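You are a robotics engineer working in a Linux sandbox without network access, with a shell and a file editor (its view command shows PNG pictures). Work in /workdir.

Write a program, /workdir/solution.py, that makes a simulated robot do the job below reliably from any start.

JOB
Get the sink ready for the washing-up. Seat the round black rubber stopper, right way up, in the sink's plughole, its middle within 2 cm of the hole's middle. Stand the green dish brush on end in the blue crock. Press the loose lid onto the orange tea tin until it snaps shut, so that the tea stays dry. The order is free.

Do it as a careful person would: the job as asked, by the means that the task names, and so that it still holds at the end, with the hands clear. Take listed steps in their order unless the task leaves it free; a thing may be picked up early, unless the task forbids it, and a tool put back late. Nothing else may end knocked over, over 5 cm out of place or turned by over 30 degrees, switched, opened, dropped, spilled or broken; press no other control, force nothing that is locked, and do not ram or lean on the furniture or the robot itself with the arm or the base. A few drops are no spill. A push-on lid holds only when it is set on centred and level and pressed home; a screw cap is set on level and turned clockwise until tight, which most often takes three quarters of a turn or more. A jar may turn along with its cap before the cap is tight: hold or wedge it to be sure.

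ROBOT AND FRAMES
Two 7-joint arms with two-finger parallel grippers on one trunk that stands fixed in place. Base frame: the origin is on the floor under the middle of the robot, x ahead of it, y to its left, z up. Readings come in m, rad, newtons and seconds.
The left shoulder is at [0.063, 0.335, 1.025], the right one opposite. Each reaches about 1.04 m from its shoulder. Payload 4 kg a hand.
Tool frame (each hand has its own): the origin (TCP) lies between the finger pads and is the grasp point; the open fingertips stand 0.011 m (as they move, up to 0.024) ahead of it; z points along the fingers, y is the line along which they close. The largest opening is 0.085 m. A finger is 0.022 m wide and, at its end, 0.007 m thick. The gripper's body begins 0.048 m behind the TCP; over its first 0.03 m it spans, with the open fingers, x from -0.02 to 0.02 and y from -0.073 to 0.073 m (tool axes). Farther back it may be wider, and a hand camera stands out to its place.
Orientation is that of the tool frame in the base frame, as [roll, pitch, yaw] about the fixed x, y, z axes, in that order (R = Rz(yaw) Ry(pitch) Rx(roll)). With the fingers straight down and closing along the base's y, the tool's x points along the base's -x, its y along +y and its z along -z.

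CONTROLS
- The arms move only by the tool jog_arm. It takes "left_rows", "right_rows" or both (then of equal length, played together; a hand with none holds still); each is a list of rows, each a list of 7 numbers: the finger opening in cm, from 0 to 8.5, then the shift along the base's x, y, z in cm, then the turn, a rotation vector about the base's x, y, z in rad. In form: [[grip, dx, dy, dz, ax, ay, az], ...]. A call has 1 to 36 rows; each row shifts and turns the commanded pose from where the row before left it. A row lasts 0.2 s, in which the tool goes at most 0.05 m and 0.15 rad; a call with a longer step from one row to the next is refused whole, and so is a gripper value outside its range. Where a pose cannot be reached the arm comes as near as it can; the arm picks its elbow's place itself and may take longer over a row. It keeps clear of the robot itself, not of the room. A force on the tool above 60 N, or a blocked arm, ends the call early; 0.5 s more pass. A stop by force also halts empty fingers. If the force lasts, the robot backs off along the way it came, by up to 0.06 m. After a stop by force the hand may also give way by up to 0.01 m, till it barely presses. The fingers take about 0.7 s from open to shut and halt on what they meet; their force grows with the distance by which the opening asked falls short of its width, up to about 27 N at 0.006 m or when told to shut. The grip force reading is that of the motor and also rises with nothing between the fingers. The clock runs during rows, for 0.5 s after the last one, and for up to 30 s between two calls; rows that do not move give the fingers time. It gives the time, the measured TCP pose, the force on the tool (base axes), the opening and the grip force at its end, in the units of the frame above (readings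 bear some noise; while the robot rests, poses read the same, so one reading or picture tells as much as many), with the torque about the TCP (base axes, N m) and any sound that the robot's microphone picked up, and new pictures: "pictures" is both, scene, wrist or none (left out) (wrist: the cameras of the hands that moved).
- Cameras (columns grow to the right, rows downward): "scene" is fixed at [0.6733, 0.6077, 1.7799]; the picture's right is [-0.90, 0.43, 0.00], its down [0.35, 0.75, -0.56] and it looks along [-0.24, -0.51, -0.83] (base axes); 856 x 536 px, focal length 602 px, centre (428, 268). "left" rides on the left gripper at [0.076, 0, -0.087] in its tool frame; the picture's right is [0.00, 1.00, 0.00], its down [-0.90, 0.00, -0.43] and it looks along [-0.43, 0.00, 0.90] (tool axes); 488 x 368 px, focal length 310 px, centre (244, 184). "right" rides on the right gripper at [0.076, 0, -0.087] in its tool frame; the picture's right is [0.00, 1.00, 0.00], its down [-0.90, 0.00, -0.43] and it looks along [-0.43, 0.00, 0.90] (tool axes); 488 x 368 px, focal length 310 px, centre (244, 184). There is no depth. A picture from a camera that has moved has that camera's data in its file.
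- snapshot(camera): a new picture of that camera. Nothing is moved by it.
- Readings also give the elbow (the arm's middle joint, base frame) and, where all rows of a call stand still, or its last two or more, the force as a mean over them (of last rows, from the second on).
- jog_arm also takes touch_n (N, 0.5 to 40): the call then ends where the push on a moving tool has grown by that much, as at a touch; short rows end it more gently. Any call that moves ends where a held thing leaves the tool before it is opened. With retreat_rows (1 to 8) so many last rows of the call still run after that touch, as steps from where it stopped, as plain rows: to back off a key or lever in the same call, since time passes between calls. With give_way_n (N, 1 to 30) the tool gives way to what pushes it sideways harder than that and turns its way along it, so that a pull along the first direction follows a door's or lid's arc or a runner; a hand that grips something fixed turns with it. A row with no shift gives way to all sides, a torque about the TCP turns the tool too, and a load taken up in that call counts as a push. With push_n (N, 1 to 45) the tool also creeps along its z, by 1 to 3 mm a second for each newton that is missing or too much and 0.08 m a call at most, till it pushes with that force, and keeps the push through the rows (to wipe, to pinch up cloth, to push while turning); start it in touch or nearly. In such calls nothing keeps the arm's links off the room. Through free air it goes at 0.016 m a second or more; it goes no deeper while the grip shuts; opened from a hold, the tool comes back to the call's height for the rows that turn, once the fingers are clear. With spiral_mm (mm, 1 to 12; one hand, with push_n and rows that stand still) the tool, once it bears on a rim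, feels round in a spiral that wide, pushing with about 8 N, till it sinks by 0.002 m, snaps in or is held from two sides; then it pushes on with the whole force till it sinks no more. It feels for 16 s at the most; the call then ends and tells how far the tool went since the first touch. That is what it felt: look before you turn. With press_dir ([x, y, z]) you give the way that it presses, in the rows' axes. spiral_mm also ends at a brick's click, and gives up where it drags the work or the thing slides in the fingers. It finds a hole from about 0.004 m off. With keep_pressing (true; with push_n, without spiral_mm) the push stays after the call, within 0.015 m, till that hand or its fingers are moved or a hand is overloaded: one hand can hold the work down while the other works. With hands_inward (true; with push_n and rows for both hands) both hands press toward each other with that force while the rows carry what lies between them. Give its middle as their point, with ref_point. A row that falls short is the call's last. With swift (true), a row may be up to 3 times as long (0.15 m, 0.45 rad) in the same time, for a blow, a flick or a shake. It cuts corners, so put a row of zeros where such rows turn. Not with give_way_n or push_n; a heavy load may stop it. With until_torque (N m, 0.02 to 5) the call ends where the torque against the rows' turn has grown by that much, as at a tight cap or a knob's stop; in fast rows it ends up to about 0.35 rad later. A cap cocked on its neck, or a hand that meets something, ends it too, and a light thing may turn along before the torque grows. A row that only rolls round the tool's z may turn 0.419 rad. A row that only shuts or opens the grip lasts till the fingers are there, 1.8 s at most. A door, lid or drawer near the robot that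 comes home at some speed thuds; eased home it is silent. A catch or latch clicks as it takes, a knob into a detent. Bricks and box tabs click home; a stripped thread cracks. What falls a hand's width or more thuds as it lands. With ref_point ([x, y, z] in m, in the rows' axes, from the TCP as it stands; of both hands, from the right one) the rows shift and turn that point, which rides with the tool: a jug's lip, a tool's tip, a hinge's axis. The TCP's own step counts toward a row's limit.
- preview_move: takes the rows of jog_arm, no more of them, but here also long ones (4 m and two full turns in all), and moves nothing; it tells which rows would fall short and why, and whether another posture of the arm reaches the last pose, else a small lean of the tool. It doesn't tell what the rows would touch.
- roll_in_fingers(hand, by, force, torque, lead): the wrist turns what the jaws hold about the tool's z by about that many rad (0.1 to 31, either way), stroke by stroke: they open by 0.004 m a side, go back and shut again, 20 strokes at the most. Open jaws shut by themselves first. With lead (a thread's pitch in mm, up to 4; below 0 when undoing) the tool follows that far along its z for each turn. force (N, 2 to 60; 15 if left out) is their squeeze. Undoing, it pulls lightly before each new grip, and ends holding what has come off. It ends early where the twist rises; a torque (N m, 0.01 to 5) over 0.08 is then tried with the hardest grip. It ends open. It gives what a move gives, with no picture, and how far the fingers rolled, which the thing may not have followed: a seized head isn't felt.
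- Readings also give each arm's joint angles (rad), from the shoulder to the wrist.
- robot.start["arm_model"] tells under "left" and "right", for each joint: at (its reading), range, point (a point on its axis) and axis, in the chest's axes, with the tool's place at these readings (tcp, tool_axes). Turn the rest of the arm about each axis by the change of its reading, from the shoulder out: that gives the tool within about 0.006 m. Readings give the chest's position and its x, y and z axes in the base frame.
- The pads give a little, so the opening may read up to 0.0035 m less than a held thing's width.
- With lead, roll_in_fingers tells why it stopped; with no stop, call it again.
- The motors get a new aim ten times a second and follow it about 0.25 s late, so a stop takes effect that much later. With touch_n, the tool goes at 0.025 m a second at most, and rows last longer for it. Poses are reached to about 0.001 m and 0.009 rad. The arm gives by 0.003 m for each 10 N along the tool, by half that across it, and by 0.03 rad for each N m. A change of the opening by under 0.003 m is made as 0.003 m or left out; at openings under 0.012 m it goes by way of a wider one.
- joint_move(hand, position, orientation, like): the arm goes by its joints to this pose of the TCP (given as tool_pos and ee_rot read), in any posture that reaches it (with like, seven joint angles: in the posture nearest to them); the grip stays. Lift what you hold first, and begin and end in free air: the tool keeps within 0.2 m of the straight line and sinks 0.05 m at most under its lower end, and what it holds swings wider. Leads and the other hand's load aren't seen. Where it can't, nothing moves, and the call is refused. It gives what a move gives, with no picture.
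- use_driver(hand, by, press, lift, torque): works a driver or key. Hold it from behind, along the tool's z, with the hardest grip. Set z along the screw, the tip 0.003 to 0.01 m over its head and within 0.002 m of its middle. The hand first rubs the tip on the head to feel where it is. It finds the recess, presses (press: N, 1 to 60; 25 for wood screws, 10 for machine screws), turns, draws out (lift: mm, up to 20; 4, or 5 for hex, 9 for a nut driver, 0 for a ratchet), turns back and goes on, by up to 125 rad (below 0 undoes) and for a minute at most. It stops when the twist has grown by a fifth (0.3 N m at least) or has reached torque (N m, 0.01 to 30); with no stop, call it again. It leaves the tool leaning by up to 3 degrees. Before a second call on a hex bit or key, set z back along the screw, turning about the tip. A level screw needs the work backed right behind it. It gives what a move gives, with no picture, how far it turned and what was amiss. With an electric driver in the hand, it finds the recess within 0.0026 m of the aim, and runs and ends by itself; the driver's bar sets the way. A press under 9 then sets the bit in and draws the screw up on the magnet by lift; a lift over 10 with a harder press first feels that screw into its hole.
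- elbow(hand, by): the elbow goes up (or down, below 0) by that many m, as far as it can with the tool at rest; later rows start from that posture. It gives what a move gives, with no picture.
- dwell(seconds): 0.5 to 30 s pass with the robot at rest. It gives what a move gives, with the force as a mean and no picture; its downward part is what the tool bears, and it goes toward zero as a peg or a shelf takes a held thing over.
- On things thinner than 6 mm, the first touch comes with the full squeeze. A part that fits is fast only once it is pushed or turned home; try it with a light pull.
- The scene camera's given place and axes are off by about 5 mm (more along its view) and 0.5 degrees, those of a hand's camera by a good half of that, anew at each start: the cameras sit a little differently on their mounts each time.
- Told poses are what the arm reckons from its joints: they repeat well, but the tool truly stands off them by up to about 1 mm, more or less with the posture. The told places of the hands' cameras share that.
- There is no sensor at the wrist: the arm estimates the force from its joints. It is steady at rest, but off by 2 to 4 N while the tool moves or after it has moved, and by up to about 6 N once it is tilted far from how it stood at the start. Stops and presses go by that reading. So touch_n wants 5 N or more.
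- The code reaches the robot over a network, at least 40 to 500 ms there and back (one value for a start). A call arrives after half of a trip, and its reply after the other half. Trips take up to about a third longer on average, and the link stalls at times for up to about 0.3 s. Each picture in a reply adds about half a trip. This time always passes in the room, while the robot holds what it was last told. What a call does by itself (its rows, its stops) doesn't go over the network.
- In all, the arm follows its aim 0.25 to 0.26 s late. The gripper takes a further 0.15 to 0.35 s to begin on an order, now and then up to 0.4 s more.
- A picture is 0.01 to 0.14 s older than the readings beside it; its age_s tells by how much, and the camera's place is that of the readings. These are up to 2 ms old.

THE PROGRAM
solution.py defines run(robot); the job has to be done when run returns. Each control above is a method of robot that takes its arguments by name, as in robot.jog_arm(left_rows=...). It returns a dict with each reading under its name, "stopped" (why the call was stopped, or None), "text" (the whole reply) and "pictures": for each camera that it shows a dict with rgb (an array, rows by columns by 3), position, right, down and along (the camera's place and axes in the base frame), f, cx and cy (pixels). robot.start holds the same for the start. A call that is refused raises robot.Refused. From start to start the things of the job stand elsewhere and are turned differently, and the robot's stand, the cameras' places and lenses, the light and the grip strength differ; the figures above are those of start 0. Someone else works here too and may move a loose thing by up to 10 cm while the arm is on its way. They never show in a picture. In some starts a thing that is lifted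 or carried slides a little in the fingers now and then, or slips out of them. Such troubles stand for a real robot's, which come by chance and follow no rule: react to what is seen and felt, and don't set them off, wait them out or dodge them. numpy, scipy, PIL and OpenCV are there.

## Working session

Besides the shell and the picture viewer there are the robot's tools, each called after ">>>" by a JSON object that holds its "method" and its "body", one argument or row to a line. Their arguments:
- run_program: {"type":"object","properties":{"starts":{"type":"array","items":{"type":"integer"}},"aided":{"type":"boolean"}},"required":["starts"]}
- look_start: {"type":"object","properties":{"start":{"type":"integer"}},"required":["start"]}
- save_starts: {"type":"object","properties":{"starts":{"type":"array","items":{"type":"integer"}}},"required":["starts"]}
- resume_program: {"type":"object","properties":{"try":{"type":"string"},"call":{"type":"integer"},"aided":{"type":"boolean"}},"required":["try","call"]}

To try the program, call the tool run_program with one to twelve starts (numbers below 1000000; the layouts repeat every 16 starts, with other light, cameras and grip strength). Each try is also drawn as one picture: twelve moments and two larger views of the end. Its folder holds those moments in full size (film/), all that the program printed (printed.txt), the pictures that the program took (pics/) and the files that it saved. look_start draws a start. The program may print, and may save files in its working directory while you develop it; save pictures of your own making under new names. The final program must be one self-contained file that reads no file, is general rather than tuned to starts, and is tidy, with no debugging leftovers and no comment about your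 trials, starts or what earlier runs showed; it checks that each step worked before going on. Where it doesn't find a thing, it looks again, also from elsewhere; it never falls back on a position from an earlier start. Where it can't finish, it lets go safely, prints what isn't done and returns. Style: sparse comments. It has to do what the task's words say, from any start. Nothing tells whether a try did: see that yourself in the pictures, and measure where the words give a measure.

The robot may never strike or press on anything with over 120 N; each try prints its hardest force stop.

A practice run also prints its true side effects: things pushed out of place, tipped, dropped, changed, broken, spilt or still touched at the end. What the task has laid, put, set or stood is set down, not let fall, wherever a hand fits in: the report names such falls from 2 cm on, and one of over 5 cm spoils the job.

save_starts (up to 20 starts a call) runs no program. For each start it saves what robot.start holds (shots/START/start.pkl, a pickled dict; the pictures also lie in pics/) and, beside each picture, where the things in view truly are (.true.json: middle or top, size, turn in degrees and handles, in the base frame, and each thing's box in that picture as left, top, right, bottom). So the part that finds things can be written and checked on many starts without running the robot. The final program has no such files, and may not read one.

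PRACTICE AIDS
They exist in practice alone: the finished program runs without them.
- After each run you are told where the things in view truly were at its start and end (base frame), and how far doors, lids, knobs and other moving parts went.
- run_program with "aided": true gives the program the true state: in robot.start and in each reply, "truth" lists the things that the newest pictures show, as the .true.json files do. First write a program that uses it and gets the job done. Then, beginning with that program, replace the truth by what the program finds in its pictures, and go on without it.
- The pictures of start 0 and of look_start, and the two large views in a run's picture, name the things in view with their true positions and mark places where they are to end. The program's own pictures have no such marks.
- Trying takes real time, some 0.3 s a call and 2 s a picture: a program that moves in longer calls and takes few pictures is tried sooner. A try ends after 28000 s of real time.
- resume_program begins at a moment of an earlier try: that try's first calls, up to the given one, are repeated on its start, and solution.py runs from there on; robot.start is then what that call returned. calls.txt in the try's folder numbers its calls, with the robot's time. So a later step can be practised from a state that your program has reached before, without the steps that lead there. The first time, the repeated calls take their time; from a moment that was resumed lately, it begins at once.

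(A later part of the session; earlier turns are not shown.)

```bash
cd /workdir; cat dev/p2_plan.py dev/p3_robot.py
```

```text
# ---------------------------------------------------------------- planning

def finger_tip(width):
    return 0.0242 - 0.013 * (width / OPEN) ** 2.8


def hand_balls(width):
    """Balls (x, y, z, radius) that cover the hand; the first PADS of them are the finger pads."""
    tip, half = finger_tip(width), width / 2
    balls = [(x, s * (half + 0.004), tip - back, 0.005)
             for s in (-1, 1) for x in (-0.0065, 0.0065) for back in (0.005, 0.016, 0.028)]
    balls += [(x, s * (half + 0.02), tip - 0.048, 0.016) for s in (-1, 1) for x in (-0.007, 0.007)]
    balls += [(0, s * (half / 2 + 0.038), tip / 2 - 0.068, 0.02) for s in (-1, 1)]
    balls += [(0, s * 0.056, -0.082, 0.021) for s in (-1, 1)]
    balls += [(0, 0, -0.085, 0.04), (0, 0, -0.12, 0.045), (-0.04, 0, -0.125, 0.03), (0.082, 0, -0.1, 0.033),
              (0.06, 0.025, -0.165, 0.036), (0.06, -0.025, -0.165, 0.036), (0, 0, -0.16, 0.052),
              (0, 0, -0.2, 0.052), (0, 0, -0.24, 0.056), (0, 0, -0.28, 0.062)]
    return np.array(balls)


PADS = 12


def placed(balls, p, R):
    return np.column_stack([p + balls[:, :3] @ R.T, balls[:, 3]])


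def to_box(points, half):
    out = np.abs(points) - half
    return np.linalg.norm(np.maximum(out, 0), axis=-1) + np.minimum(out.max(-1), 0)


def to_segment(points, a, b):
    a, span = np.array(a), np.subtract(b, a)
    share = np.clip((points - a) @ span / (span @ span), 0, 1)
    return np.linalg.norm(points - a - share[..., None] * span, axis=-1)


class Room:
    """The sink unit, laid out from its plughole, and the things found on it."""

    def __init__(self):
        self.things = {}
        self.standing = False

    def at(self, x, y, z):
        return np.array([x, y, z]) + self.things['plughole'].pos * [1, 1, 0]

    def region(self, floor):
        corners = ((-0.31, -0.23), (0.06, 0.23)) if floor == BASIN else ((-0.39, -0.3), (0.29, 1.08))
        return [self.at(*c, 0)[:2] for c in corners]

    def furniture(self, points):
        robot = np.minimum(to_segment(points, (0, 0, 0.7), (0, 0, 1.6)) - 0.05,
                           np.linalg.norm(points - [0, 0, 1.65], axis=-1) - 0.17)
        if 'plughole' not in self.things:
            return np.minimum.reduce([robot, 0.6 - points[..., 0], points[..., 1] + 0.6, points[..., 2] - COUNTER])
        local = points - self.at(0, 0, 0)
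        x, y, z = np.moveaxis(local, -1, 0)
        inside = (0.07 - to_box(local[..., :2] - [-0.125, -0.002], [0.13, 0.178])
                  - 0.012 * np.clip((COUNTER - z) / (COUNTER - BASIN), 0, 1))
        over = np.hypot(inside, np.maximum(z - COUNTER, 0))
        return np.minimum.reduce([
            robot, np.where(inside > 0, np.minimum(over, z - BASIN), z - COUNTER),
            np.where(z > COUNTER + 0.08, 0.275, 0.287) - x,
            to_box(local - [0.2, -0.83, 1.5], [0.67, 0.5, 1.5]),
            to_box(local - [0.25, -0.03, 1.01], [0.09, 0.17, 0.09]),
            to_segment(local, (0.245, 0.048, 1.13), (0.02, -0.02, 1.13)) - 0.045])

    def clearance(self, points, skip=()):
        """Distance from each point to the furniture and to the things not named in skip."""
        nearest = self.furniture(points)
        for name, thing in self.things.items():
            if name in skip or name == 'plughole':
                continue
            local = (points - thing.pos) @ turn(Z, thing.yaw)
            if name == 'brush':
                found = np.linalg.norm(local - [0.085, 0, 0.02], axis=-1) - 0.024
                if 'handle' not in skip:
                    found = np.minimum(found, to_segment(local, (-0.1, 0, 0.008), (0.06, 0, 0.03)) - 0.012)
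            else:
                half, corner, top = SHAPES[name]
                top += 0.075 * (name == 'crock' and self.standing) + 0.03 * (name == 'stopper')
                side = to_box(local[..., :2], half - corner) - corner - 0.005
                if name == 'crock' and not self.standing:
                    side = np.maximum(side, -0.012 - side)
                found = to_box(np.stack([np.maximum(side, 0), local[..., 2]], -1), [0, top])
            nearest = np.minimum(nearest, found)
        return nearest


class Arm:
    """Kinematics of one arm, for many postures at once."""

    def __init__(self, model, chest):
        self.rest = np.array(model['at'])
        self.low, self.high = np.array(model['range']).T
        self.point = np.array(model['point']) + chest
        self.axis = unit(np.array(model['axis']))
        self.tcp = np.array(model['tcp']) + chest
        self.frame = Rot.from_matrix(np.array(model['tool_axes']).T).as_matrix()

    def forward(self, q):
        R, t = np.tile(np.eye(3), (len(q), 1, 1)), np.zeros((len(q), 3))
        points, axes = [], []
        for point, axis, angle in zip(self.point, self.axis, (q - self.rest).T):
            points.append(R @ point + t)
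            axes.append(R @ axis)
            R = R @ turn(axis, angle[:, None])
            t = points[-1] - R @ point
        return R @ self.tcp + t, R @ self.frame, np.stack(points, 1), np.stack(axes, 1)

    def solve(self, q, p, R, steps):
        """The postures nearest to q that reach the poses, and which of them do."""
        for i in range(steps + 1):
            tcp, frame, points, axes = self.forward(q)
            twist = Rot.from_matrix(R @ frame.transpose(0, 2, 1)).as_rotvec()
            error = np.hstack([p - tcp, 0.3 * twist])
            miss = np.linalg.norm(error, axis=1)
            if i == steps or miss.max() < 2e-4:
                return q, miss < 1.5e-3
            J = np.concatenate([np.cross(axes, tcp[:, None] - points), 0.3 * axes], 2)
            dq = (J @ np.linalg.solve(J.transpose(0, 2, 1) @ J + 3e-4 * np.eye(6), error[..., None]))[..., 0]
            q = np.clip(q + dq / np.maximum(1, np.abs(dq).max(1) / 0.5)[:, None], self.low + 0.1, self.high - 0.1)

    def seeds(self, rng, count):
        """Random postures with the elbow up."""
        return rng.uniform([-1, 0.1, -1, 0.6, -2, -0.5, -2.6], [1, 1, 1, 1.9, 2, 1.8, 2.6], (count, 7))

    def balls(self, q, hand):
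        """Middles and radii of balls that cover the hand (given in the tool frame) and the links."""
        tcp, frame, points, _ = self.forward(q)
        links = [points[:, a] + (points[:, b] - points[:, a]) * share
                 for a, b in ((1, 3), (3, 5)) for share in (0.2, 0.4, 0.6, 0.8, 1)]
        middles = np.concatenate([tcp[:, None] + hand[:, :3] @ frame.transpose(0, 2, 1), np.stack(links, 1)], 1)
        return middles, np.r_[hand[:, 3], [0.065] * 4, 0.075, [0.065] * 5]


def dense(routes):
    """Positions (N, K, 3) and frames (N, K, 3, 3) along routes of equally many poses."""
    p, R = (np.array([[pose[i] for pose in route] for route in routes]) for i in (0, 1))
    ps, Rs = [p[:, 0]], [R[:, 0]]
    for k in range(1, p.shape[1]):
        spin = Rot.from_matrix(R[:, k] @ R[:, k - 1].transpose(0, 2, 1)).as_rotvec()
        parts = 1 + int(max(np.linalg.norm(p[:, k] - p[:, k - 1], axis=1).max() / 0.045,
                            np.linalg.norm(spin, axis=1).max() / 0.35))
        for share in np.arange(1, parts + 1) / parts:
            ps.append(p[:, k - 1] + share * (p[:, k] - p[:, k - 1]))
            Rs.append(turn(spin, share) @ R[:, k - 1])
    return np.stack(ps, 1), np.stack(Rs, 1)


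# ---------------------------------------------------------------- moving and looking

Plan = namedtuple('Plan', 'cost hand index route posture')


class Body:
    """The robot with what it knows of the room."""

    def __init__(self, robot):
        self.robot, self.now = robot, robot.start
        chest = np.array(self.now['chest position'])
        self.arms = {hand: Arm(self.now['arm_model'][hand], chest) for hand in HANDS}
        self.grip = dict.fromkeys(HANDS, OPEN)
        self.load = dict.fromkeys(HANDS)
        self.exit = {hand: [] for hand in HANDS}
        self.errors = {hand: [] for hand in HANDS}
        self.room = Room()
        self.rng = np.random.default_rng(1)
        self.snapped = False

    def call(self, control, **arguments):
        try:
            self.now = getattr(self.robot, control)(**arguments)
        except self.robot.Refused as refusal:
            raise Refusal(str(refusal)) from None
        self.snapped |= 'snap' in str(self.now.get('heard'))
        return self.now['stopped'] or ''

    def pose(self, hand):
        return np.array(self.now[f'{hand}_tool_pos']), Rot.from_euler('xyz', self.now[f'{hand}_ee_rot']).as_matrix()

    def joints(self, hand):
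        return np.array(self.now[f'{hand}_joint angles'])

    def width(self, hand):
        return self.now[f'{hand}_width']

    def shape(self, hand):
        load = [] if self.load[hand] is None else [self.load[hand]]
        return np.concatenate([hand_balls(self.width(hand))] + load)

    def other_arm(self, hand, loaded=True):
        other = OTHER[hand]
        balls = self.shape(other) if loaded else hand_balls(self.width(other))
        middles, radii = self.arms[other].balls(self.joints(other)[None], balls)
        return np.column_stack([middles[0], radii])

    def spare(self, hand, middles, radii, skip=()):
        """Free distance around each ball."""
        nearest = self.room.clearance(middles, skip)
        for *middle, radius in self.other_arm(hand)[PADS:]:
            nearest = np.minimum(nearest, np.linalg.norm(middles - middle, axis=-1) - radius - 0.035)
        return nearest - radii

    def aloft(self, hand, q):
        """Free distance of postures between two places."""
        middles, radii = self.arms[hand].balls(q, self.shape(hand))
        height = middles[..., 2] - radii - COUNTER - HEADROOM
        height[middles[..., 0] < 0.2] = 1
        return np.minimum(self.spare(hand, middles, radii) - 0.015, height).min(1)

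    def plan(self, hand, routes, costs, width=None, skip=(), here=False):
        """Plans for the routes that the arm can follow untouched, best first."""
        arm, now = self.arms[hand], self.joints(hand)
        balls = hand_balls(self.width(hand) if width is None else width)
        p, R = dense(routes)

        def crowding(spare):
            spare = spare.reshape(len(spare), -1, spare.shape[-1]).min(1)
            return np.where(spare.min(1) > 0, 2 * ramp(spare[:, PADS:].min(1), 0.03, 0) ** 2, np.inf)

        spare = self.spare(hand, p[:, :, None] + balls[:, :3] @ R.swapaxes(-1, -2), balls[:, 3], skip)
        wrists = np.linalg.norm(p - 0.31 * R[..., 2] - arm.point[1], axis=-1).max(1)
        rough = np.add(costs, crowding(spare)) + np.where(wrists < 0.725, 0, np.inf)
        index = np.array([i for i in np.argsort(rough)[:160] if np.isfinite(rough[i])], int)
        if not len(index):
            return []
        tries = 1 if here else 8
        index = np.repeat(index, tries)
        q = arm.seeds(self.rng, len(index))
        q[::tries] = now
        path, good = [], True
        for k in range(p.shape[1]):
            q, reached = arm.solve(q, p[index, k], R[index, k], 8 if k else 35)
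            path.append(q)
            good = good & reached
        if not good.any():
            return []
        path, index = np.stack(path, 1)[good], index[good]
        middles, radii = arm.balls(path.reshape(-1, 7), balls)
        slack = np.minimum(path - arm.low, arm.high - path).min(1)
        total = (np.take(costs, index) + crowding(self.spare(hand, middles, radii, skip).reshape(*path.shape[:2], -1))
                 + ramp(slack, 0.45, 0.1).sum(1) + 0.3 * np.abs(path[..., 2]).max(1) ** 2
                 + 0.06 * np.abs(path[:, 0] - now).sum(1)
                 + ramp(np.abs(path[..., 5]).min(1), 0.25, 0) + 2 * ramp(np.abs(np.diff(path, axis=1, prepend=path[:, :1])).max((1, 2)), 0.5, 1))
        if not here:
            total[self.aloft(hand, path[:, 0]) < 0] = np.inf
        order = [i for i in np.argsort(total) if np.isfinite(total[i])]
        return [Plan(total[i], hand, index[i], routes[index[i]], path[i, 0]) for i in order]

    @staticmethod
    def best(plans, what):
        if not plans:
            raise Trouble(f'no free way to {what}')
        return plans[0]

    def way(self, hand, goal):
        """Postures that lead to goal by free straight lines in joint space, or None."""
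        arm, start = self.arms[hand], self.joints(hand)
        least = min(0, self.aloft(hand, start[None])[0]) - 0.004

        def free(a, b):
            q = np.linspace(*np.broadcast_arrays(np.atleast_2d(a), np.atleast_2d(b)), 20)
            return self.aloft(hand, q.reshape(-1, 7)).reshape(20, -1).min(0) > least

        def length(a, b):
            return np.linalg.norm((a - b) * [1, 1.3, 0.8, 1, 0.5, 0.6, 0.3], axis=-1)

        if free(start, goal)[0]:
            return [goal]
        vias = start + (goal - start) * self.rng.random((400, 1))
        vias += self.rng.normal(size=vias.shape) * self.rng.uniform(0.05, 0.6, (400, 1)) - [0, 0.1, 0, 0.1, 0, 0, 0]
        vias = np.clip(vias, arm.low + 0.2, arm.high - 0.2)
        vias = vias[self.aloft(hand, vias) > 0.01][:150]
        if not len(vias):
            return None
        first, last = free(start, vias), free(vias, goal)
        if (first & last).any():
            return [min(vias[first & last], key=lambda v: length(start, v) + length(v, goal)), goal]
        pairs = sorted(product(vias[first], vias[last]),
                       key=lambda v: length(start, v[0]) + length(*v) + length(v[1], goal))[:200]
        fits = np.flatnonzero(free(*np.swapaxes(pairs, 0, 1))) if pairs else []
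        return [*pairs[fits[0]], goal] if len(fits) else None

    def begin(self, plans, what):
        """Take the arm to the start of the best plan that it can get to."""
        tried = []
        for plan in sorted(plans, key=lambda plan: plan.cost):
            if len(tried) < 20 and all(np.abs(plan.posture - posture).max() > 0.3 for posture in tried):
                tried.append(plan.posture)
                stops = self.way(plan.hand, plan.posture)
                with suppress(Refusal):
                    for stop in stops or ():
                        self.swing(plan.hand, stop)
                    if stops:
                        return plan
        raise Trouble(f'no free way to {what}')

    def swing(self, hand, goal):
        start = self.joints(hand)
        parts = int(np.ceil(np.abs((goal - start) * [1, 1, 1, 1, 0.8, 1, 0.5]).max() / 0.6 + 1e-6))
        for q in np.linspace(start, goal, parts + 1)[1:]:
            p, R, _, _ = self.arms[hand].forward(q[None])
            stopped = self.call('joint_move', hand=hand, position=p[0].tolist(), like=q.tolist(),
                                orientation=Rot.from_matrix(R[0]).as_euler('xyz').tolist())
            self.check_load(hand)
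            if stopped:
                raise Trouble(stopped)

    def check_load(self, hand):
        if self.load[hand] is not None and self.width(hand) < 0.005:
            self.load[hand] = None
            raise Trouble('it slipped out of the fingers')

    def rows(self, hand, rows, **options):
        rows = [[100 * self.grip[hand], *map(float, row)] for row in rows]
        stopped = self.call('jog_arm', **{f'{hand}_rows': rows}, **options)
        self.check_load(hand)
        return stopped

    def move(self, hand, p, R=None, step=0.03, touch=None, within=0.0025):
        """Go straight to a pose; with touch, tells whether the hand met something on the way."""
        R = self.pose(hand)[1] if R is None else R
        for attempt in range(4):
            here, frame = self.pose(hand)
            shift, spin = p - here, Rot.from_matrix(R @ frame.T).as_rotvec()
            if attempt and np.linalg.norm(shift) < within and np.linalg.norm(spin) < 0.025:
                return False
            count = min(36, int(max(np.linalg.norm(shift) / step, np.linalg.norm(spin) / 0.1)) + 1)
            stopped = self.rows(hand, [np.r_[100 * shift, spin] / count] * count, **({'touch_n': touch} if touch else {}))
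            if touch and 'as much as was asked' in stopped:
                return True
            if stopped and 'left the tool' not in stopped:
                raise Trouble(stopped)
        if np.linalg.norm(p - self.pose(hand)[0]) > max(within, 0.004):
            raise Trouble('the arm falls short')
        return False

    def follow(self, hand, poses):
        for p, R in poses:
            if self.move(hand, p, R, touch=12):
                raise Trouble('something is in the way')

    def withdraw(self, hand):
        """Back the hand off and raise it by the way it came."""
        if self.exit[hand]:
            p, R = self.pose(hand)
            self.move(hand, p + (-0.04 * R[:, 2] if self.load[hand] is None else 0.03 * Z), within=0.02)
        for p in self.exit[hand]:
            if p[2] > self.pose(hand)[0][2]:
                self.move(hand, p, step=0.04, within=0.005)
        self.exit[hand] = []

    def set_grip(self, hand, width):
        if width > 0:
            self.load[hand] = None
        if width != self.grip[hand]:
            self.grip[hand] = width
            self.rows(hand, np.zeros((3, 6)))

    def look(self, hand, picture=None):
        picture = picture or self.robot.snapshot(camera=hand)['pictures'][hand]
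        p, R = self.pose(hand)
        errors = self.errors[hand]
        if self.width(hand) > 0.0845 and len(errors) < 5:
            errors += camera_errors(View(picture), p, R)
        own = placed(hand_balls(self.width(hand))[:PADS + 8] * [1, 1, 1, 1.15], p, R)
        return View(picture, R @ np.median(errors, 0) if errors else 0.0).hide(np.r_[own, self.other_arm(hand, False)])

    def peer(self, point, hand, distance, sights=None):
        """Bring a hand's camera to look at a point, from above or along one of the (sight, cost) pairs."""
        if sights is None:
            distance = max(distance, COUNTER + HEADROOM + 0.13 - point[2])
            sights = [(-Z, 0.0)] + [(np.sin(lean) * heading(yaw) - np.cos(lean) * Z, 3 * lean)
                                    for lean in (0.2, 0.4, 0.65) for yaw in np.arange(8) * np.pi / 4]
        routes, costs = [], []
        for (sight, cost), farther in product(sights, (0, 0.06, 0.14)):
            eye = point - (distance + farther) * sight
            line = np.linspace(eye, point - 0.1 * sight, 12)
            hidden = ramp(self.spare(hand, line, -0.035).min(), 0.075, 0.035)
            for R in turn(sight, np.arange(8)[:, None] * np.pi / 4) @ aligned(SIGHT, sight):
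                routes.append([(eye - R @ CAMERA, R)])
                costs.append(cost + 4 * farther + 3 * hidden + 0.5 * self.rng.random())
        self.begin(self.plan(hand, routes, costs), 'a place to look from')
        return self.look(hand)

    def park(self, hand):
        """Put an arm out of the other's way."""
        side = 1 if hand == 'left' else -1
        routes = [[(np.array([x, side * y, 1.25]), downward(yaw))]
                  for x, y, yaw in product((0.3, 0.36), (0.36, 0.42, 0.5), np.arange(8) * np.pi / 4)]
        costs = [3 * p[0] - 3 * abs(p[1]) for (p, _), in routes]
        if side * self.pose(hand)[0][1] < 0.35 or self.pose(hand)[0][0] > 0.37:
            self.begin(self.plan(hand, routes, costs), 'a resting place')
```

```bash
cd /workdir; cat dev/p4_job.py
```

```text
# ---------------------------------------------------------------- the job

# Scores from which a match counts: with a second view that agrees, and on its own.
LIKELY = {'plughole': 0.5, 'stopper': 0.6, 'lid': 0.62, 'tin': 0.55, 'crock': 0.55, 'brush': 0.8}
SURE = {'plughole': np.inf, 'stopper': 0.85, 'lid': 0.8, 'tin': np.inf, 'crock': 0.8, 'brush': 0.8}
# Places to look at, from the plughole.
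LOOKOUTS = {COUNTER: [(-0.05, 0.55), (-0.2, 0.8), (0.12, 0.38), (0.12, 0.75), (-0.22, 0.38), (-0.05, 0.95), (0.15, 0)],
            BASIN: [(-0.16, 0.08), (-0.16, -0.1)]}
TRAVEL = COUNTER + HEADROOM + 0.07
CROCK_FLOOR = COUNTER + 0.013
LID_SEAT = COUNTER + 0.1

Grip = namedtuple('Grip', 'opening thinnest thickest balls')
# held tells how the thing will sit in the tool frame.
Grasp = namedtuple('Grasp', 'p R cost held')


def top_of(name, thing):
    return thing.pos + (SHAPES[name].top if name in SHAPES else 0.02) * Z


def fingertip_drop(R, width):
    """How far the lowest corner of the fingers lies under the TCP."""
    return np.abs(R[2]) @ [0.011, width / 2 + 0.007, finger_tip(width)]


def stopper_grasps(stopper):
    for yaw, lean in product(np.arange(12) * np.pi / 6, (0, -0.2, 0.2)):
        R = downward(yaw) @ turn(Y, lean)
        p = stopper.pos + 0.022 * Z - 0.012 * R[:, 2]
        yield Grasp(p, R, 6 * abs(lean), R.T @ (stopper.pos - p))


def lid_grasps(lid):
    for quarter, lean in product(range(4), (0, -0.25, 0.25)):
        R = downward(lid.yaw + quarter * np.pi / 2) @ turn(Y, lean)
        p = lid.pos + 0.008 * Z - (fingertip_drop(R, 0.08) - 0.007) * R[:, 2]
        x, _, z = R.T @ (lid.pos - p)
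        yield Grasp(p, R, 10 * abs(lean), np.array([x, z, -lean]))


def brush_grasps(brush):
    """Grasps near one end, with the fingers leaning toward the end that is to go down."""
    holds = ((-0.075, 0.0), (-0.06, 0.3), (-0.088, 0.6), (0.045, 0.6), (0.055, 0.6))
    for (along, cost), lean, side, roll in product(holds, (0, 0.2, 0.35, 0.55, 0.75), (0, np.pi), (0, -0.3, 0.3)):
        end = -np.sign(along)
        down = end * heading(brush.yaw)
        R = turn(down, roll) @ turn(np.cross(down, Z), lean) @ downward(brush.yaw + side)
        spot, tip = brush_spine(brush, [along, 0.108 * end])
        drop = max(fingertip_drop(R, 0.02), fingertip_drop(R, 0.045))
        depth = (brush.pos[2] + 0.003 + drop - spot[2]) / -R[2, 2]
        if depth < 0.021:
            p = spot - depth * R[:, 2]
            tip[2] = brush.pos[2] + (0.02 if end > 0 else 0.006)
            yield Grasp(p, R, cost + 3 * abs(roll) + abs(lean - 0.5), (R.T @ (tip - p), R.T @ unit(tip - spot)))


def lid_balls(held):
    x, z, pitch = held
    middles = np.array(list(product((-0.024, 0, 0.024), (-0.024, 0, 0.024), [-0.008]))) @ turn(Y, pitch).T
    return np.column_stack([middles + [x, 0, z], np.full(9, 0.018)])


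def brush_balls(held):
    tip, line = held
    return np.column_stack([tip - np.outer(np.linspace(0.02, 0.2, 6), line), np.full(6, 0.025)])


def stopper_balls(held):
    return np.array([[*held, 0.02]])


GRIPS = {'stopper': Grip(0.05, 0.008, 0.03, stopper_balls),
         'lid': Grip(OPEN, 0.072, 0.084, lid_balls),
         'brush': Grip(0.045, 0.008, 0.035, brush_balls)}


def stopper_route(hole, held, p, R, middle, spin):
    """Turn the hand in the middle of the basin, then carry the stopper low to the plughole."""
    frames = [turn(Z, share * spin) @ R for share in (0, 0.5, 1)]
    seat = hole.pos + 0.002 * Z - frames[2] @ held
    return ([(p, R)] + [(middle + p[2] * Z, frame) for frame in frames]
            + [(middle + (seat[2] + 0.025) * Z, frames[2]), (seat + 0.025 * Z, frames[2]), (seat, frames[2])])


def lid_route(tin, held, yaw, side):
    """Hook one corner of the tilted lid over the tin's corner, draw it tight, level it and lower it."""
    x, z, pitch = held
    out = heading(yaw + side * np.pi / 4)
    level = downward(yaw) @ turn(Y, -pitch)

    def pose(beyond, height, tilt):
        T = turn(np.cross(Z, out), tilt)
        middle = top_of('tin', tin) + (0.048 + beyond) * out + height * Z - 0.048 * T @ out
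        return middle - T @ level @ [x, 0, z], T @ level

    watch = pose(0, 0.09, 0)[0] - 0.05 * heading(yaw)
    return [(watch, level), pose(0.006, 0.014, 0.19), pose(0.006, -0.005, 0.19), pose(-0.005, -0.005, 0.19),
            pose(-0.005, -0.005, 0), pose(-0.004, -0.022, 0)]


def brush_route(crock, held, yaw, lean):
    """Lower the brush into the crock with the fingers closing along yaw, then draw the hand back and up."""
    tip, line = held
    line = unit(line * [1, 0, 1])
    across = heading(yaw)
    down = turn(across, lean) @ -Z
    R = np.column_stack([down, across, np.cross(down, across)]) @ np.array([line, Y, np.cross(line, Y)])
    stand = crock.pos * [1, 1, 0] + CROCK_FLOOR * Z - R @ tip
    back = stand - 0.06 * R[:, 2]
    return [(stand + 0.195 * Z, R), (stand, R), (back, R), (back + 0.13 * Z, R)]


class Finder(Body):
    """Finds the things with the hands' cameras."""

    def __init__(self, robot):
        super().__init__(robot)
        self.things = self.room.things
        self.doubtful = {'crock', 'tin', 'lid', 'brush'}
        self.first_views = [self.look(hand, robot.start['pictures'][hand]) for hand in HANDS]

    def accept(self, name, thing, view, earlier):
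        """Take a match that is sure, or that a view from elsewhere bears out."""
        agrees = any(gap(thing.pos, other.pos) < 0.015 and gap(view.eye, eye) > 0.07 for other, eye in earlier)
        earlier.append((thing, view.eye))
        if thing.score > (LIKELY if agrees else SURE)[name]:
            self.things[name] = thing
            return True
        return False

    def find_plughole(self):
        earlier = []
        points = [np.array([x, y, BASIN]) for x, y in ((0.53, -0.33), (0.5, -0.2), (0.48, -0.43), (0.42, -0.3))]
        for view in chain(self.first_views, (self.peer(point, 'right', 0.55) for point in points)):
            hole = match(view, 'plughole', BASIN, (0.35, -0.7), (0.9, -0.05))
            if hole.score > LIKELY['plughole'] and self.accept('plughole', hole, view, earlier):
                return view
        raise Trouble('the plughole is not to be found')

    def search(self, names, floors, views=()):
        """Look around until each of the things is found; a doubtful match gets a closer look."""
        wanted = {name: [] for name in names}
        leads = [(1.0, name, self.things.pop(name)) for name in names if name in self.things]
        lookouts = [self.room.at(*place, floor) for floor in floors for place in LOOKOUTS.get(floor, [])]
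        views, closer = list(views), 0
        while wanted:
            leads = sorted((lead for lead in leads if lead[1] in wanted), key=lambda lead: lead[0])
            if views:
                view = views.pop()
            elif leads and closer < 2:
                view, closer = self.glance(top_of(*leads.pop()[1:]), 0.33), closer + 1
            elif lookouts:
                view, closer = self.glance(lookouts.pop(0), 0.48), 0
            else:
                raise Trouble(f'not found: {", ".join(wanted)}')
            for name in list(wanted) if view else []:
                thing = max((match(view, name, floor, *self.room.region(floor)) for floor in floors),
                            key=lambda thing: thing.score)
                if thing.score > 0.4:
                    leads.append((thing.score, name, thing))
                    if self.accept(name, thing, view, wanted[name]):
                        del wanted[name]

    def glance(self, point, distance):
        """A view of a point by an empty hand, or None if neither gets there."""
        near = 'left' if point[1] > 0 else 'right'
        for hand in (near, OTHER[near]):
            if self.load[hand] is None:
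                with suppress(Trouble):
                    if gap(self.pose(OTHER[hand])[0], point) < 0.33:
                        self.park(OTHER[hand])
                    return self.peer(point, hand, distance)
        return None

    def review(self, view, name):
        """Update a thing from a view of its surroundings; tells how far it moved, or None if it doesn't show."""
        known = self.things[name]
        if name == 'brush' and brush_in_place(view, known):
            return 0.0
        thing = match(view, name, known.pos[2], known.pos[:2] - 0.13, known.pos[:2] + 0.13)
        if thing.score < LIKELY[name]:
            return None
        period = {'lid': np.pi / 2, 'tin': np.pi / 2, 'brush': 2 * np.pi}.get(name)
        spin = (thing.yaw - known.yaw + period / 2) % period - period / 2 if period else 0.0
        self.things[name] = thing._replace(yaw=known.yaw + spin)
        return gap(thing.pos, known.pos) + 0.05 * abs(spin)

    def confirm(self, view, name):
        moved = self.review(view, name)
        if moved is None or moved > 0.018:
            self.doubtful.add(name)
            raise Trouble(f'the {name} is not where it was')
        return self.things[name]


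class Job(Finder):
    """The three steps; each can be begun anew after any trouble."""

    def __init__(self, robot):
        super().__init__(robot)
        self.held = self.source = None
        self.lid_set = False

    def holder(self):
        return next((hand for hand in HANDS if self.load[hand] is not None), None)

    def survey(self):
        """Find the sink and whatever on the counter is in doubt."""
        if 'plughole' not in self.things:
            self.first_views.append(self.find_plughole())
        names = sorted(self.doubtful & {'crock', 'tin'} if not self.first_views else self.doubtful)
        views, self.first_views = self.first_views, []
        self.search(names, [COUNTER], views)
        self.doubtful.clear()

    def way_down(self, p, R):
        """Poses from the travelling height to p; into the basin they lead past the spout."""
        near = p - 0.045 * R[:, 2]
        if p[2] < COUNTER:
            return [(self.room.at(-0.16, 0.02, z), R) for z in (TRAVEL, 0.76)] + [(near, R), (p, R)]
        return [(near * [1, 1, 0] + max(TRAVEL, near[2] + 0.03) * Z, R), (near, R), (p, R)]

    def pick_plans(self, name, hands, grasps):
        routes = [self.way_down(grasp.p, grasp.R) for grasp in grasps]
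        skip = ['handle' if name == 'brush' else name] + ['tin'] * int(self.things[name].pos[2] > COUNTER)
        return [plan for hand in hands
                for plan in self.plan(hand, routes, [grasp.cost for grasp in grasps], GRIPS[name].opening, skip)]

    def pick(self, name, plans, grasps):
        """Take hold of a thing by the best of the plans, looking again on the way down."""
        planned, grip = self.things[name], GRIPS[name]
        plan = self.begin(plans, f'the {name}')
        hand, grasp = plan.hand, grasps[plan.index]
        self.exit[hand] = [p for p, _ in plan.route[-3::-1]]
        if planned.pos[2] > BASIN:
            self.confirm(self.look(hand), name)
        self.set_grip(hand, grip.opening)
        self.follow(hand, plan.route[1:-1])
        for _ in range(3):
            thing = self.confirm(self.look(hand), name)
            spin = turn(Z, thing.yaw - planned.yaw)
            p, R = thing.pos + spin @ (grasp.p - planned.pos), spin @ grasp.R
            miss = np.linalg.norm(self.pose(hand)[0] - p + 0.045 * R[:, 2])
            self.move(hand, p - 0.045 * R[:, 2], R, within=0.001)
            if miss < 0.005:
                break
        if self.move(hand, p, R, touch=6) and self.pose(hand)[0][2] > p[2] + 0.004:
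            raise Trouble(f'a finger came down on the {name}')
        self.set_grip(hand, 0)
        if not grip.thinnest < self.width(hand) < grip.thickest:
            self.set_grip(hand, grip.opening)
            raise Trouble(f'the fingers missed the {name}')
        self.held, self.source, self.load[hand] = grasp.held, (name, p, R), grip.balls(grasp.held)
        del self.things[name]
        self.move(hand, p + 0.025 * Z, step=0.01)

    def put_back(self):
        """Set a thing that is still held down where it was taken."""
        hand, (name, p, R) = self.holder(), self.source
        route = self.begin(self.plan(hand, [self.way_down(p, R)], [0], GRIPS[name].opening), 'its place').route
        self.exit[hand] = [p for p, _ in route[-3::-1]]
        self.follow(hand, route[1:-1])
        self.move(hand, p, R, touch=6)
        self.set_grip(hand, GRIPS[name].opening)

    def seat_stopper(self):
        hand, hole = 'right', self.things['plughole']
        if not self.holder():
            self.search(['stopper'], [BASIN])
            if gap(self.things['stopper'].pos, hole.pos) < 0.01:
                return True
            self.park('left')
            grasps = list(stopper_grasps(self.things['stopper']))
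            self.pick('stopper', self.pick_plans('stopper', [hand], grasps), grasps)
        p, R = self.pose(hand)
        middle = self.room.at(-0.13, 0, 0)
        spins = np.arange(-16, 17) * np.pi / 12
        routes = [stopper_route(hole, self.held, p, R, middle, spin) for spin in spins]
        route = self.best(self.plan(hand, routes, 0.2 * np.abs(spins), 0.05, here=True), 'the plughole').route
        self.exit[hand] = [self.room.at(-0.16, 0.02, z) for z in (0.76, TRAVEL)]
        self.follow(hand, route[1:-1])
        seat, R = route[-1]
        if not self.move(hand, seat - 0.012 * Z, R, touch=5) or self.pose(hand)[0][2] > seat[2] + 0.015:
            raise Trouble('the stopper does not come to rest in the plughole')
        self.set_grip(hand, 0.05)
        self.things['stopper'] = hole
        self.move(hand, seat + 0.06 * Z)
        return gap(self.confirm(self.look(hand), 'stopper').pos, hole.pos) < 0.01

    def close_tin(self):
        if not self.holder() and not self.lid_set:
            self.search(['lid'], [COUNTER, LID_SEAT, BASIN])
            self.park('right')
            grasps = list(lid_grasps(self.things['lid']))
            self.pick('lid', self.pick_plans('lid', ['left'], grasps), grasps)
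        if self.holder():
            self.set_lid('left')
        return self.press_lid('left')

    def set_lid(self, hand):
        self.withdraw(hand)
        tin = self.things['tin']
        ways = list(product(np.arange(4) * np.pi / 2, (-1, 1)))
        routes = [lid_route(tin, self.held, tin.yaw + quarter, side)[:4] for quarter, side in ways]
        plan = self.begin(self.plan(hand, routes, np.zeros(len(ways)), skip=['tin']), 'the tin')
        quarter, side = ways[plan.index]
        self.exit[hand] = [plan.route[0][0]]
        view = self.look(hand)
        self.held = held_lid(view, *self.pose(hand), self.held)
        self.load[hand] = lid_balls(self.held)
        tin = self.confirm(view.hide(placed(self.load[hand], *self.pose(hand))), 'tin')
        route = lid_route(tin, self.held, tin.yaw + quarter, side)
        self.move(hand, *route[1], step=0.02, within=0.0012)
        for pose in route[2:-1]:
            if self.move(hand, *pose, step=0.003, touch=6):
                break
        touched = self.move(hand, *route[-1], step=0.002, touch=5)
        p, R = self.pose(hand)
        foot = p + R @ [self.held[0], 0, self.held[1]]
        if not touched or foot[2] > LID_SEAT + 0.007:
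            raise Trouble('the lid does not slip over the rim')
        self.set_grip(hand, OPEN)
        self.things['tin'] = tin._replace(pos=foot * [1, 1, 0] + COUNTER * Z)
        self.things['lid'] = tin._replace(pos=foot * [1, 1, 0] + LID_SEAT * Z)
        self.lid_set = True
        self.move(hand, p + 0.06 * Z)

    def press_lid(self, hand):
        """Press the seated lid with the shut fingers, harder and harder, until it is heard to snap."""
        if not self.exit[hand]:
            p = top_of('lid', self.things['lid'])
            routes = [self.way_down(p + 0.03 * Z, downward(yaw)) for yaw in np.arange(8) * np.pi / 4]
            route = self.begin(self.plan(hand, routes, np.zeros(8)), 'the tin').route
            self.exit[hand] = [route[0][0]]
            self.follow(hand, route[1:-1])
        self.lid_set = False
        lid = self.confirm(self.look(hand), 'lid')
        self.set_grip(hand, 0)
        p = top_of('lid', lid) + finger_tip(0) * Z
        R = downward(np.arctan2(*self.pose(hand)[1][1::-1, 0]))
        self.move(hand, p + 0.018 * Z, R)
        if not self.move(hand, p - 0.008 * Z, R, step=0.004, touch=5) or self.pose(hand)[0][2] > p[2] + 0.008:
            raise Trouble('the lid does not sit on the tin')
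        for force in (20, 30, 38, 45):
            if not self.snapped:
                self.rows(hand, np.zeros((10, 6)), push_n=force)
        if not self.snapped:
            self.rows(hand, [(0, 0, -0.1, 0, 0, 0)] * 4)
        return self.snapped

    def crock_plans(self, hand, held, here=False):
        yaws = [np.arctan2(*self.pose(hand)[1][1::-1, 1])] if here else np.arange(16) * np.pi / 8
        routes = [brush_route(self.things['crock'], held, yaw, lean) for yaw, lean in product(yaws, (0, -0.15, 0.15))]
        costs = [2 + 2 * route[0][1][2, 2] for route in routes]
        return self.plan(hand, routes, costs, GRIPS['brush'].opening, ['brush'], here)

    def pick_brush(self):
        """Take the brush by a grasp with which it can also be stood in the crock."""
        self.search(['brush'], [COUNTER, BASIN])
        for hand in HANDS:
            self.park(hand)
        grasps = list(brush_grasps(self.things['brush']))
        plans, tried = [], set()
        for plan in sorted(self.pick_plans('brush', HANDS, grasps), key=lambda plan: plan.cost):
            if (plan.hand, plan.index) not in tried and len(plans) < 10:
                tried.add((plan.hand, plan.index))
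                plans += [plan._replace(cost=plan.cost + then.cost)
                          for then in self.crock_plans(plan.hand, grasps[plan.index].held)[:1]]
        self.pick('brush', plans, grasps)

    def watch_brush(self, hand):
        """Bring the other hand to see the held brush and the crock from the side."""
        across = np.arctan2(*self.pose(hand)[1][1::-1, 1])
        sights = [(np.cos(dip) * heading(across + side + off) - np.sin(dip) * Z, 2 * abs(off) + 2 * abs(dip - 0.55))
                  for side, off, dip in product((0, np.pi), (0, -0.4, 0.4, -0.8, 0.8), (0.4, 0.6, 0.8))]
        return self.peer(top_of('crock', self.things['crock']) + 0.07 * Z, OTHER[hand], 0.36, sights)

    def lower_brush(self, hand):
        self.withdraw(hand)
        self.park(OTHER[hand])
        self.begin(self.crock_plans(hand, self.held), 'the crock')
        view = self.watch_brush(hand)
        self.held = held_brush(view, *self.pose(hand)) or self.held
        self.load[hand] = brush_balls(self.held)
        self.confirm(view, 'crock')
        route = self.best(self.crock_plans(hand, self.held, here=True), 'the crock').route
        self.move(hand, *route[0])
        self.exit[hand] = [route[0][0]]
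        stand, R = route[1]
        if not self.move(hand, stand - 0.025 * Z, R, touch=5) or self.pose(hand)[0][2] > stand[2] + 0.03:
            raise Trouble('the brush does not reach the bottom of the crock')
        if (self.review(self.look(OTHER[hand]), 'crock') or 0) > 0.018:
            raise Trouble('the crock is not where it was')
        self.set_grip(hand, GRIPS['brush'].opening)
        self.exit[hand] = [p for p, _ in route[2:]]
        self.withdraw(hand)

    def stand_brush(self):
        if self.room.standing:
            view = self.glance(top_of('crock', self.things['crock']), 0.33)
            if view and brush_in_crock(view, self.things['crock']):
                return True
            self.room.standing = False
        if not self.holder():
            self.pick_brush()
        hand = self.holder()
        self.lower_brush(hand)
        self.room.standing = True
        return brush_in_crock(self.look(OTHER[hand]), self.things['crock'])

    def recover(self):
        """Come to rest aloft, with the empty hands open."""
        for hand, _ in product(HANDS, range(2)):
            with suppress(Trouble):
                if self.load[hand] is not None:
                    self.rows(hand, np.zeros((4, 6)))
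                self.withdraw(hand)
                if self.load[hand] is None:
                    self.set_grip(hand, OPEN)

    def attempt(self, step, tries=7):
        for _ in range(tries):
            try:
                self.survey()
                if step():
                    return True
            except Trouble as trouble:
                print(f'Trying again: {trouble}')
            finally:
                self.recover()
        if self.holder():
            with suppress(Trouble):
                self.put_back()
            self.recover()
        return False


def run(robot):
    job = Job(robot)
    steps = {'seating the stopper in the plughole': job.seat_stopper,
             'snapping the lid onto the tea tin': job.close_tin,
             'standing the brush in the crock': job.stand_brush}
    for aim, step in steps.items():
        if job.holder() or not job.attempt(step):
            print(f'Not done: {aim}')
    for hand in HANDS:
        with suppress(Trouble):
            job.park(hand)
```

```bash
cd /workdir; cat dev/p5_debug.py dev/build.sh dev/ed.py dev/sm.sh dev/lib.py dev/data.py dev/tp.py dev/mont.py; ls runs | tail -30; nproc
```

```text
import time as _time, sys as _sys, pickle as _pickle
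_N = {'plughole': "sink's plughole", 'stopper': 'rubber sink stopper', 'lid': 'lid', 'tin': 'tea tin', 'crock': 'utensil crock', 'brush': 'dish brush'}
_T = {}
_C = [0]
_log = open('log.txt', 'w')
def _p(*a):
    print(f'[{_C[0]}]', ' '.join(map(str, a)).replace('np.float64', ''), file=_log, flush=True)
def _f(v, k=1000, d=1):
    return np.round(np.array(v, float) * k, d).tolist()
class _Spy:
    def __init__(s, r):
        s.r = r; s.start = r.start; s.Refused = r.Refused; s.note(r.start)
    def note(s, o):
        for t in o.get('truth') or []:
            old = _T.get(t['name'])
            if old and t['name'] in _N.values() and 'centre' in t and np.linalg.norm(np.subtract(old['centre'], t['centre'])) > 0.003:
                _p('   T', t['name'], t['centre'], t['yaw'], t['tilt'])
            _T[t['name']] = t
    def __getattr__(s, n):
        def f(**k):
            _C[0] += 1
            o = getattr(s.r, n)(**k); s.note(o)
            if o.get('stopped') or o.get('heard'):
                h = k.get('hand') or ('left' if 'left_rows' in k else 'right')
                _p('   stop', n, (o.get('stopped') or '')[:70], o.get('heard'), o.get(h + '_tool_pos'), o.get(h + '_contact_force'))
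            return o
        return f
_match = match
def match(view, name, floor, low, high):
    t = _match(view, name, floor, low, high); T = _T.get(_N[name]); e = ''
    if T:
        per = 360 if name == 'brush' else 90
        e = (_f((t.pos - T.get('centre', T.get('top')))[:2]), round((np.degrees(t.yaw) - T['yaw'] + per / 2) % per - per / 2, 1) if name in ('lid', 'tin', 'brush') else '')
    if t.score > 0.3: _p('  match', name, floor, round(t.score, 2), _f(t.pos[:2], 1, 3), e)
    return t
def _wrap(o, n, show):
    g = getattr(o, n) if not isinstance(o, dict) else o[n]
    def f(*a, **k):
        t0 = _time.process_time()
        try:
            r = g(*a, **k)
        except Trouble as t:
            _p(n, 'TROUBLE', str(t)[:100]); raise
        s = show(a, r)
        if s is not None: _p(n, s, f'{_time.process_time() - t0:.1f}s')
        return r
    if isinstance(o, dict): o[n] = f
    else: setattr(o, n, f)
_wrap(Job, 'plan', lambda a, r: (a[1], len(a[2]), len(r), round(r[0].cost, 2) if r else None) if not r or len(a[2][0]) > 1 else None)
_wrap(Job, 'begin', lambda a, r: (a[2], r.hand, round(r.cost, 2), _f(r.route[0][0], 1, 3), _f(r.route[0][1][:, 2], 1, 2), _f(a[0].joints(r.hand) - r.posture, 1, 1) if np.abs(a[0].joints(r.hand) - r.posture).max() > .15 else ''))
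_wrap(Job, 'set_grip', lambda a, r: (a[1], a[2], a[0].width(a[1]), _f(a[0].pose(a[1])[0], 1, 4)) if a[2] == 0 else None)
for _n in ('seat_stopper', 'close_tin', 'stand_brush'):
    _wrap(Job, _n, lambda a, r: (r, a[0].now['time_s']))
_wrap(globals(), 'held_lid', lambda a, r: (_f(a[3]), None if r is None else _f(r), _f(a[2].T @ (np.array(_T['lid']['centre']) - a[1])) if 'lid' in _T else ''))
_wrap(globals(), 'held_brush', lambda a, r: None if r is None else (_f(r[0]), _f(r[1], 1, 2)))
_wrap(globals(), 'brush_in_place', lambda a, r: r)
_call = Body.call
_H = {}
def _cl(self, control, **k):
    try:
        r = _call(self, control, **k)
        h = self.holder()
        if h and _N[self.source[0]] in _T:
            p, R = self.pose(h); t = _T[_N[self.source[0]]]; loc = R.T @ (t['centre'] - p)
            if 'loc' not in _H: _H.update(loc=loc, t0=self.now['time_s'])
            if np.linalg.norm(loc - _H['loc']) > 0.0045:
                _p('SLID', self.source[0], _f(loc - _H['loc'], 1000, 0), 'tilt', t['tilt'], 'z', t['centre'][2], 'after', round(self.now['time_s'] - _H['t0'], 1)); _H['loc'] = loc
        else: _H.clear()
        return r
    except Refusal as r:
        if 'like' in k:
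            h = k['hand']; q = np.linspace(self.joints(h), k['like'], 8)
            m, rad = self.arms[h].balls(q, hand_balls(self.width(h))); o = self.other_arm(h, False)
            d = np.linalg.norm(m[:, :, None] - o[:, :3], axis=-1) - rad[:, None] - o[:, 3]
            own = np.linalg.norm(m[:, :-10, None] - m[:, None, -10:-5], axis=-1) - rad[:-10, None] - rad[-10:-5]
            _p('REFUSED', h, _f(q[0], 1, 2), _f(q[-1], 1, 2), _f(k['position'], 1, 3), 'other', round(d.min(), 3), [int(i) for i in np.unravel_index(d.argmin(), d.shape)], 'own', round(own.min(), 3))
        raise
Body.call = _cl
_pick = Job.pick
def _pk(self, name, *a):
    _pick(self, name, *a); _p('picked', name, [_f(x) for x in self.held] if name == 'brush' else _f(self.held))
Job.pick = _pk
_views = []
_look = Body.look
def _lk(self, hand, picture=None):
    v = _look(self, hand, picture)
    _views.append(dict(call=_C[0], hand=hand, eye=v.eye, free=np.packbits(v.free > 0), truth=dict(_T), pose=self.pose(hand), width=self.width(hand), held=getattr(self, 'held', None) if self.holder() else None))
    return v
Body.look = _lk
_run = run
def run(robot):
    try:
        _run(_Spy(robot))
    finally:
        _pickle.dump(_views, open('views.pkl', 'wb'))
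#!/bin/sh
cd /workdir/dev
python3 - "$@" <<'P'
import sys
parts=['p0_head.py','p1_vision.py','p2_plan.py','p3_robot.py','p4_job.py']
s='\n\n\n'.join(open(p).read().strip('\n') for p in parts)+'\n'
if 'final' not in sys.argv: s+=open('p5_debug.py').read()
compile(s,'solution.py','exec')
open('../solution.py','w').write(s)
print(len(s.splitlines()),'lines')
P
def sub(f,a,b,n=1):
    f='/workdir/dev/'+{'0':'p0_head','1':'p1_vision','2':'p2_plan','3':'p3_robot','4':'p4_job','5':'p5_debug'}[str(f)]+'.py'
    s=open(f).read(); assert a in s,(f,a); open(f,'w').write(s.replace(a,b,n))
def cut(f,a,b,new):
    f='/workdir/dev/'+{'0':'p0_head','1':'p1_vision','2':'p2_plan','3':'p3_robot','4':'p4_job','5':'p5_debug'}[str(f)]+'.py'
    s=open(f).read(); i=s.index(a); j=s.index(b,i+1) if b else len(s); open(f,'w').write(s[:i]+new+s[j:])
#!/bin/sh
# summary of troubles in a run batch
for d in /workdir/runs/$1*; do echo "== ${d##*/} snap:$(grep -c ' snap ' $d/log.txt)"; grep -E "REFUSED|SLID|(seat_stopper|close_tin|stand_brush) (TROUBLE|\(False)" $d/log.txt | cut -c1-${2:-130} | head -${3:-8}; done
import sys; sys.path.insert(0,'/workdir/dev')
src='\n'.join(open(f'/workdir/dev/{n}').read() for n in ('p0_head.py','p1_vision.py','p2_plan.py','p3_robot.py','p4_job.py'))
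exec(compile(src,'sol','exec'))
from truth import truth,start
from mont import mont
N={'plughole':"sink's plughole",'stopper':'rubber sink stopper','lid':'lid','tin':'tea tin','crock':'utensil crock','brush':'dish brush'}
class Fake:
    class Refused(Exception): pass
    def __init__(s,st): s.start=st
from lib import *
import glob,pickle,json,os
from util import load
def views(run):
    """(View, record, picture) for each look of a run"""
    recs=pickle.load(open(run+'/views.pkl','rb'))
    fs=[f for f in sorted(glob.glob(run+'/pics/*.png')) if 'scene' not in f]
    out=[]
    for r,f in zip(recs,fs):
        pic=load(f); v=View(pic); assert np.linalg.norm(v.eye-r['eye'])<.02,(f,v.eye,r['eye'])
        v.told=v.eye; v.eye=r['eye']; v.free=np.unpackbits(r['free'])[:v.free.size].reshape(v.free.shape).astype(np.float32)
        v.rgb=pic['rgb']; v.file=f; v.rec=r; v.pic=pic
        out.append(v)
    return out
def draw(im,v,pts,col,k,org,r=1):
    for u in (v.project(pts)-org+.5)*k-.5:
        if np.abs(u).max()<1e4: cv2.circle(im,(int(round(u[0]*16)),int(round(u[1]*16))),r*16,col,-1,cv2.LINE_AA,4)
def crop(v,centre,rad,size=360):
    c=v.project(centre); h=int(v.f*rad/((centre-v.eye)@v.axes[2]))
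    org=np.round(c-h).astype(int); k=size/(2*h)
    M=np.array([[k,0,(-org[0]+.5)*k-.5],[0,k,(-org[1]+.5)*k-.5]])
    return cv2.warpAffine(v.rgb[...,::-1].copy(),M,(size,size),flags=cv2.INTER_CUBIC),k,org
def recal(V):
    for h in HANDS:
        W=[v for v in V if v.rec['hand']==h]
        E=sum((camera_errors(View(v.pic),*v.rec['pose']) for v in [v for v in W if v.rec['width']>.0845][:4]),[])
        for v in W: v.eye=v.told+v.rec['pose'][1]@np.median(E,0)
    return V
def runs(pat='0*'):
    return [r for r in sorted(glob.glob('/workdir/runs/'+pat)) if os.path.exists(r+'/views.pkl')]
from lib import *
import time
def setup(s):
    S=start(s);T=truth(s); hole=np.array(T["sink's plughole"]['top'])
    T.setdefault('lid',{'centre':hole+[-.159,.707,0],'yaw':0})
    j=Job(Fake(S))
    for n in N:
        t=T[N[n]]; c=np.array(t.get('centre',t.get('top')),float); c[2]=BASIN if n in('plughole','stopper') else COUNTER
        j.things[n]=Thing(c,np.radians(t['yaw']),1)
    def swing(hand,goal):
        p,R,_,_=j.arms[hand].forward(goal[None]); j.now=dict(j.now)
        j.now[hand+'_joint angles']=goal; j.now[hand+'_tool_pos']=p[0]; j.now[hand+'_ee_rot']=Rot.from_matrix(R[0]).as_euler('xyz')
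    j.swing=swing
    return j
if __name__=='__main__':
  for s in map(int,sys.argv[1:]):
    j=setup(s); t0=time.time()
    for h in HANDS: j.park(h)
    t1=time.time()
    g=list(stopper_grasps(j.things['stopper'])); P=j.pick_plans('stopper',['right'],g)
    out=f'{s} park {t1-t0:.1f} stop {len(P)} {P[0].cost if P else 0:.1f} {time.time()-t1:.1f}s';t1=time.time()
    g=list(lid_grasps(j.things['lid'])); P=j.pick_plans('lid',['left'],g)
    out+=f' | lid {len(P)} {P[0].cost if P else 0:.1f} {time.time()-t1:.1f}s';t1=time.time()
    tin=j.things['tin']; routes=[lid_route(tin,g[0].held,tin.yaw+q*np.pi/2,sd)[:4] for q in range(4) for sd in(-1,1)]
    P=j.plan('left',routes,np.zeros(8),skip=['tin','lid'])
    out+=f' | tin {len(P)} {P[0].cost if P else 0:.1f}';t1=time.time()
    del j.things['lid']
    g=list(brush_grasps(j.things['brush'])); P=sorted(j.pick_plans('brush',HANDS,g),key=lambda p:p.cost)
    out+=f' | brush {len(g)} {len(P)} {time.time()-t1:.1f}s';t1=time.time()
    if P:
        G=g[P[0].index]; C=j.crock_plans(P[0].hand,G.held)
        out+=f' {P[0].hand} {P[0].cost:.1f} z{G.R[:,2].round(2)} tip{G.held[0].round(3)} crock {len(C)} {C[0].cost if C else 0:.1f} {time.time()-t1:.1f}s'
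    print(out,flush=True)
import sys,cv2,numpy as np,glob
def mont(ims,cols,out,scale=1,labels=None):
    h=max(i.shape[0] for i in ims);w=max(i.shape[1] for i in ims)
    rows=(len(ims)+cols-1)//cols
    M=np.zeros((rows*h,cols*w,3),np.uint8)
    for k,i in enumerate(ims):
        i=i.copy()
        if labels: cv2.putText(i,labels[k],(3,14),0,0.5,(0,255,255),1)
        M[k//cols*h:k//cols*h+i.shape[0],k%cols*w:k%cols*w+i.shape[1]]=i
    if scale!=1: M=cv2.resize(M,None,fx=scale,fy=scale,interpolation=cv2.INTER_CUBIC if scale>1 else cv2.INTER_AREA)
    cv2.imwrite(out,M)
if __name__=='__main__':
    cols=int(sys.argv[1]);scale=float(sys.argv[2]);fs=sys.argv[3:]
    mont([cv2.imread(f) for f in fs],cols,'/workdir/view/m.png',scale,[f.split('/')[-3][-8:]+'/'+f.split('/')[-1][:-4] for f in fs])
009_start32
009_start34
009_start35
009_start36
009_start37
009_start38
010_start32
010_start34
010_start35
010_start39
010_start40
010_start41
011_start34
011_start40
011_start42
011_start43
011_start44
011_start45
011_start46
011_start47
012_start48
012_start49
012_start50
012_start51
012_start52
012_start53
012_start54
012_start55
012_start56
012_start57
2
```

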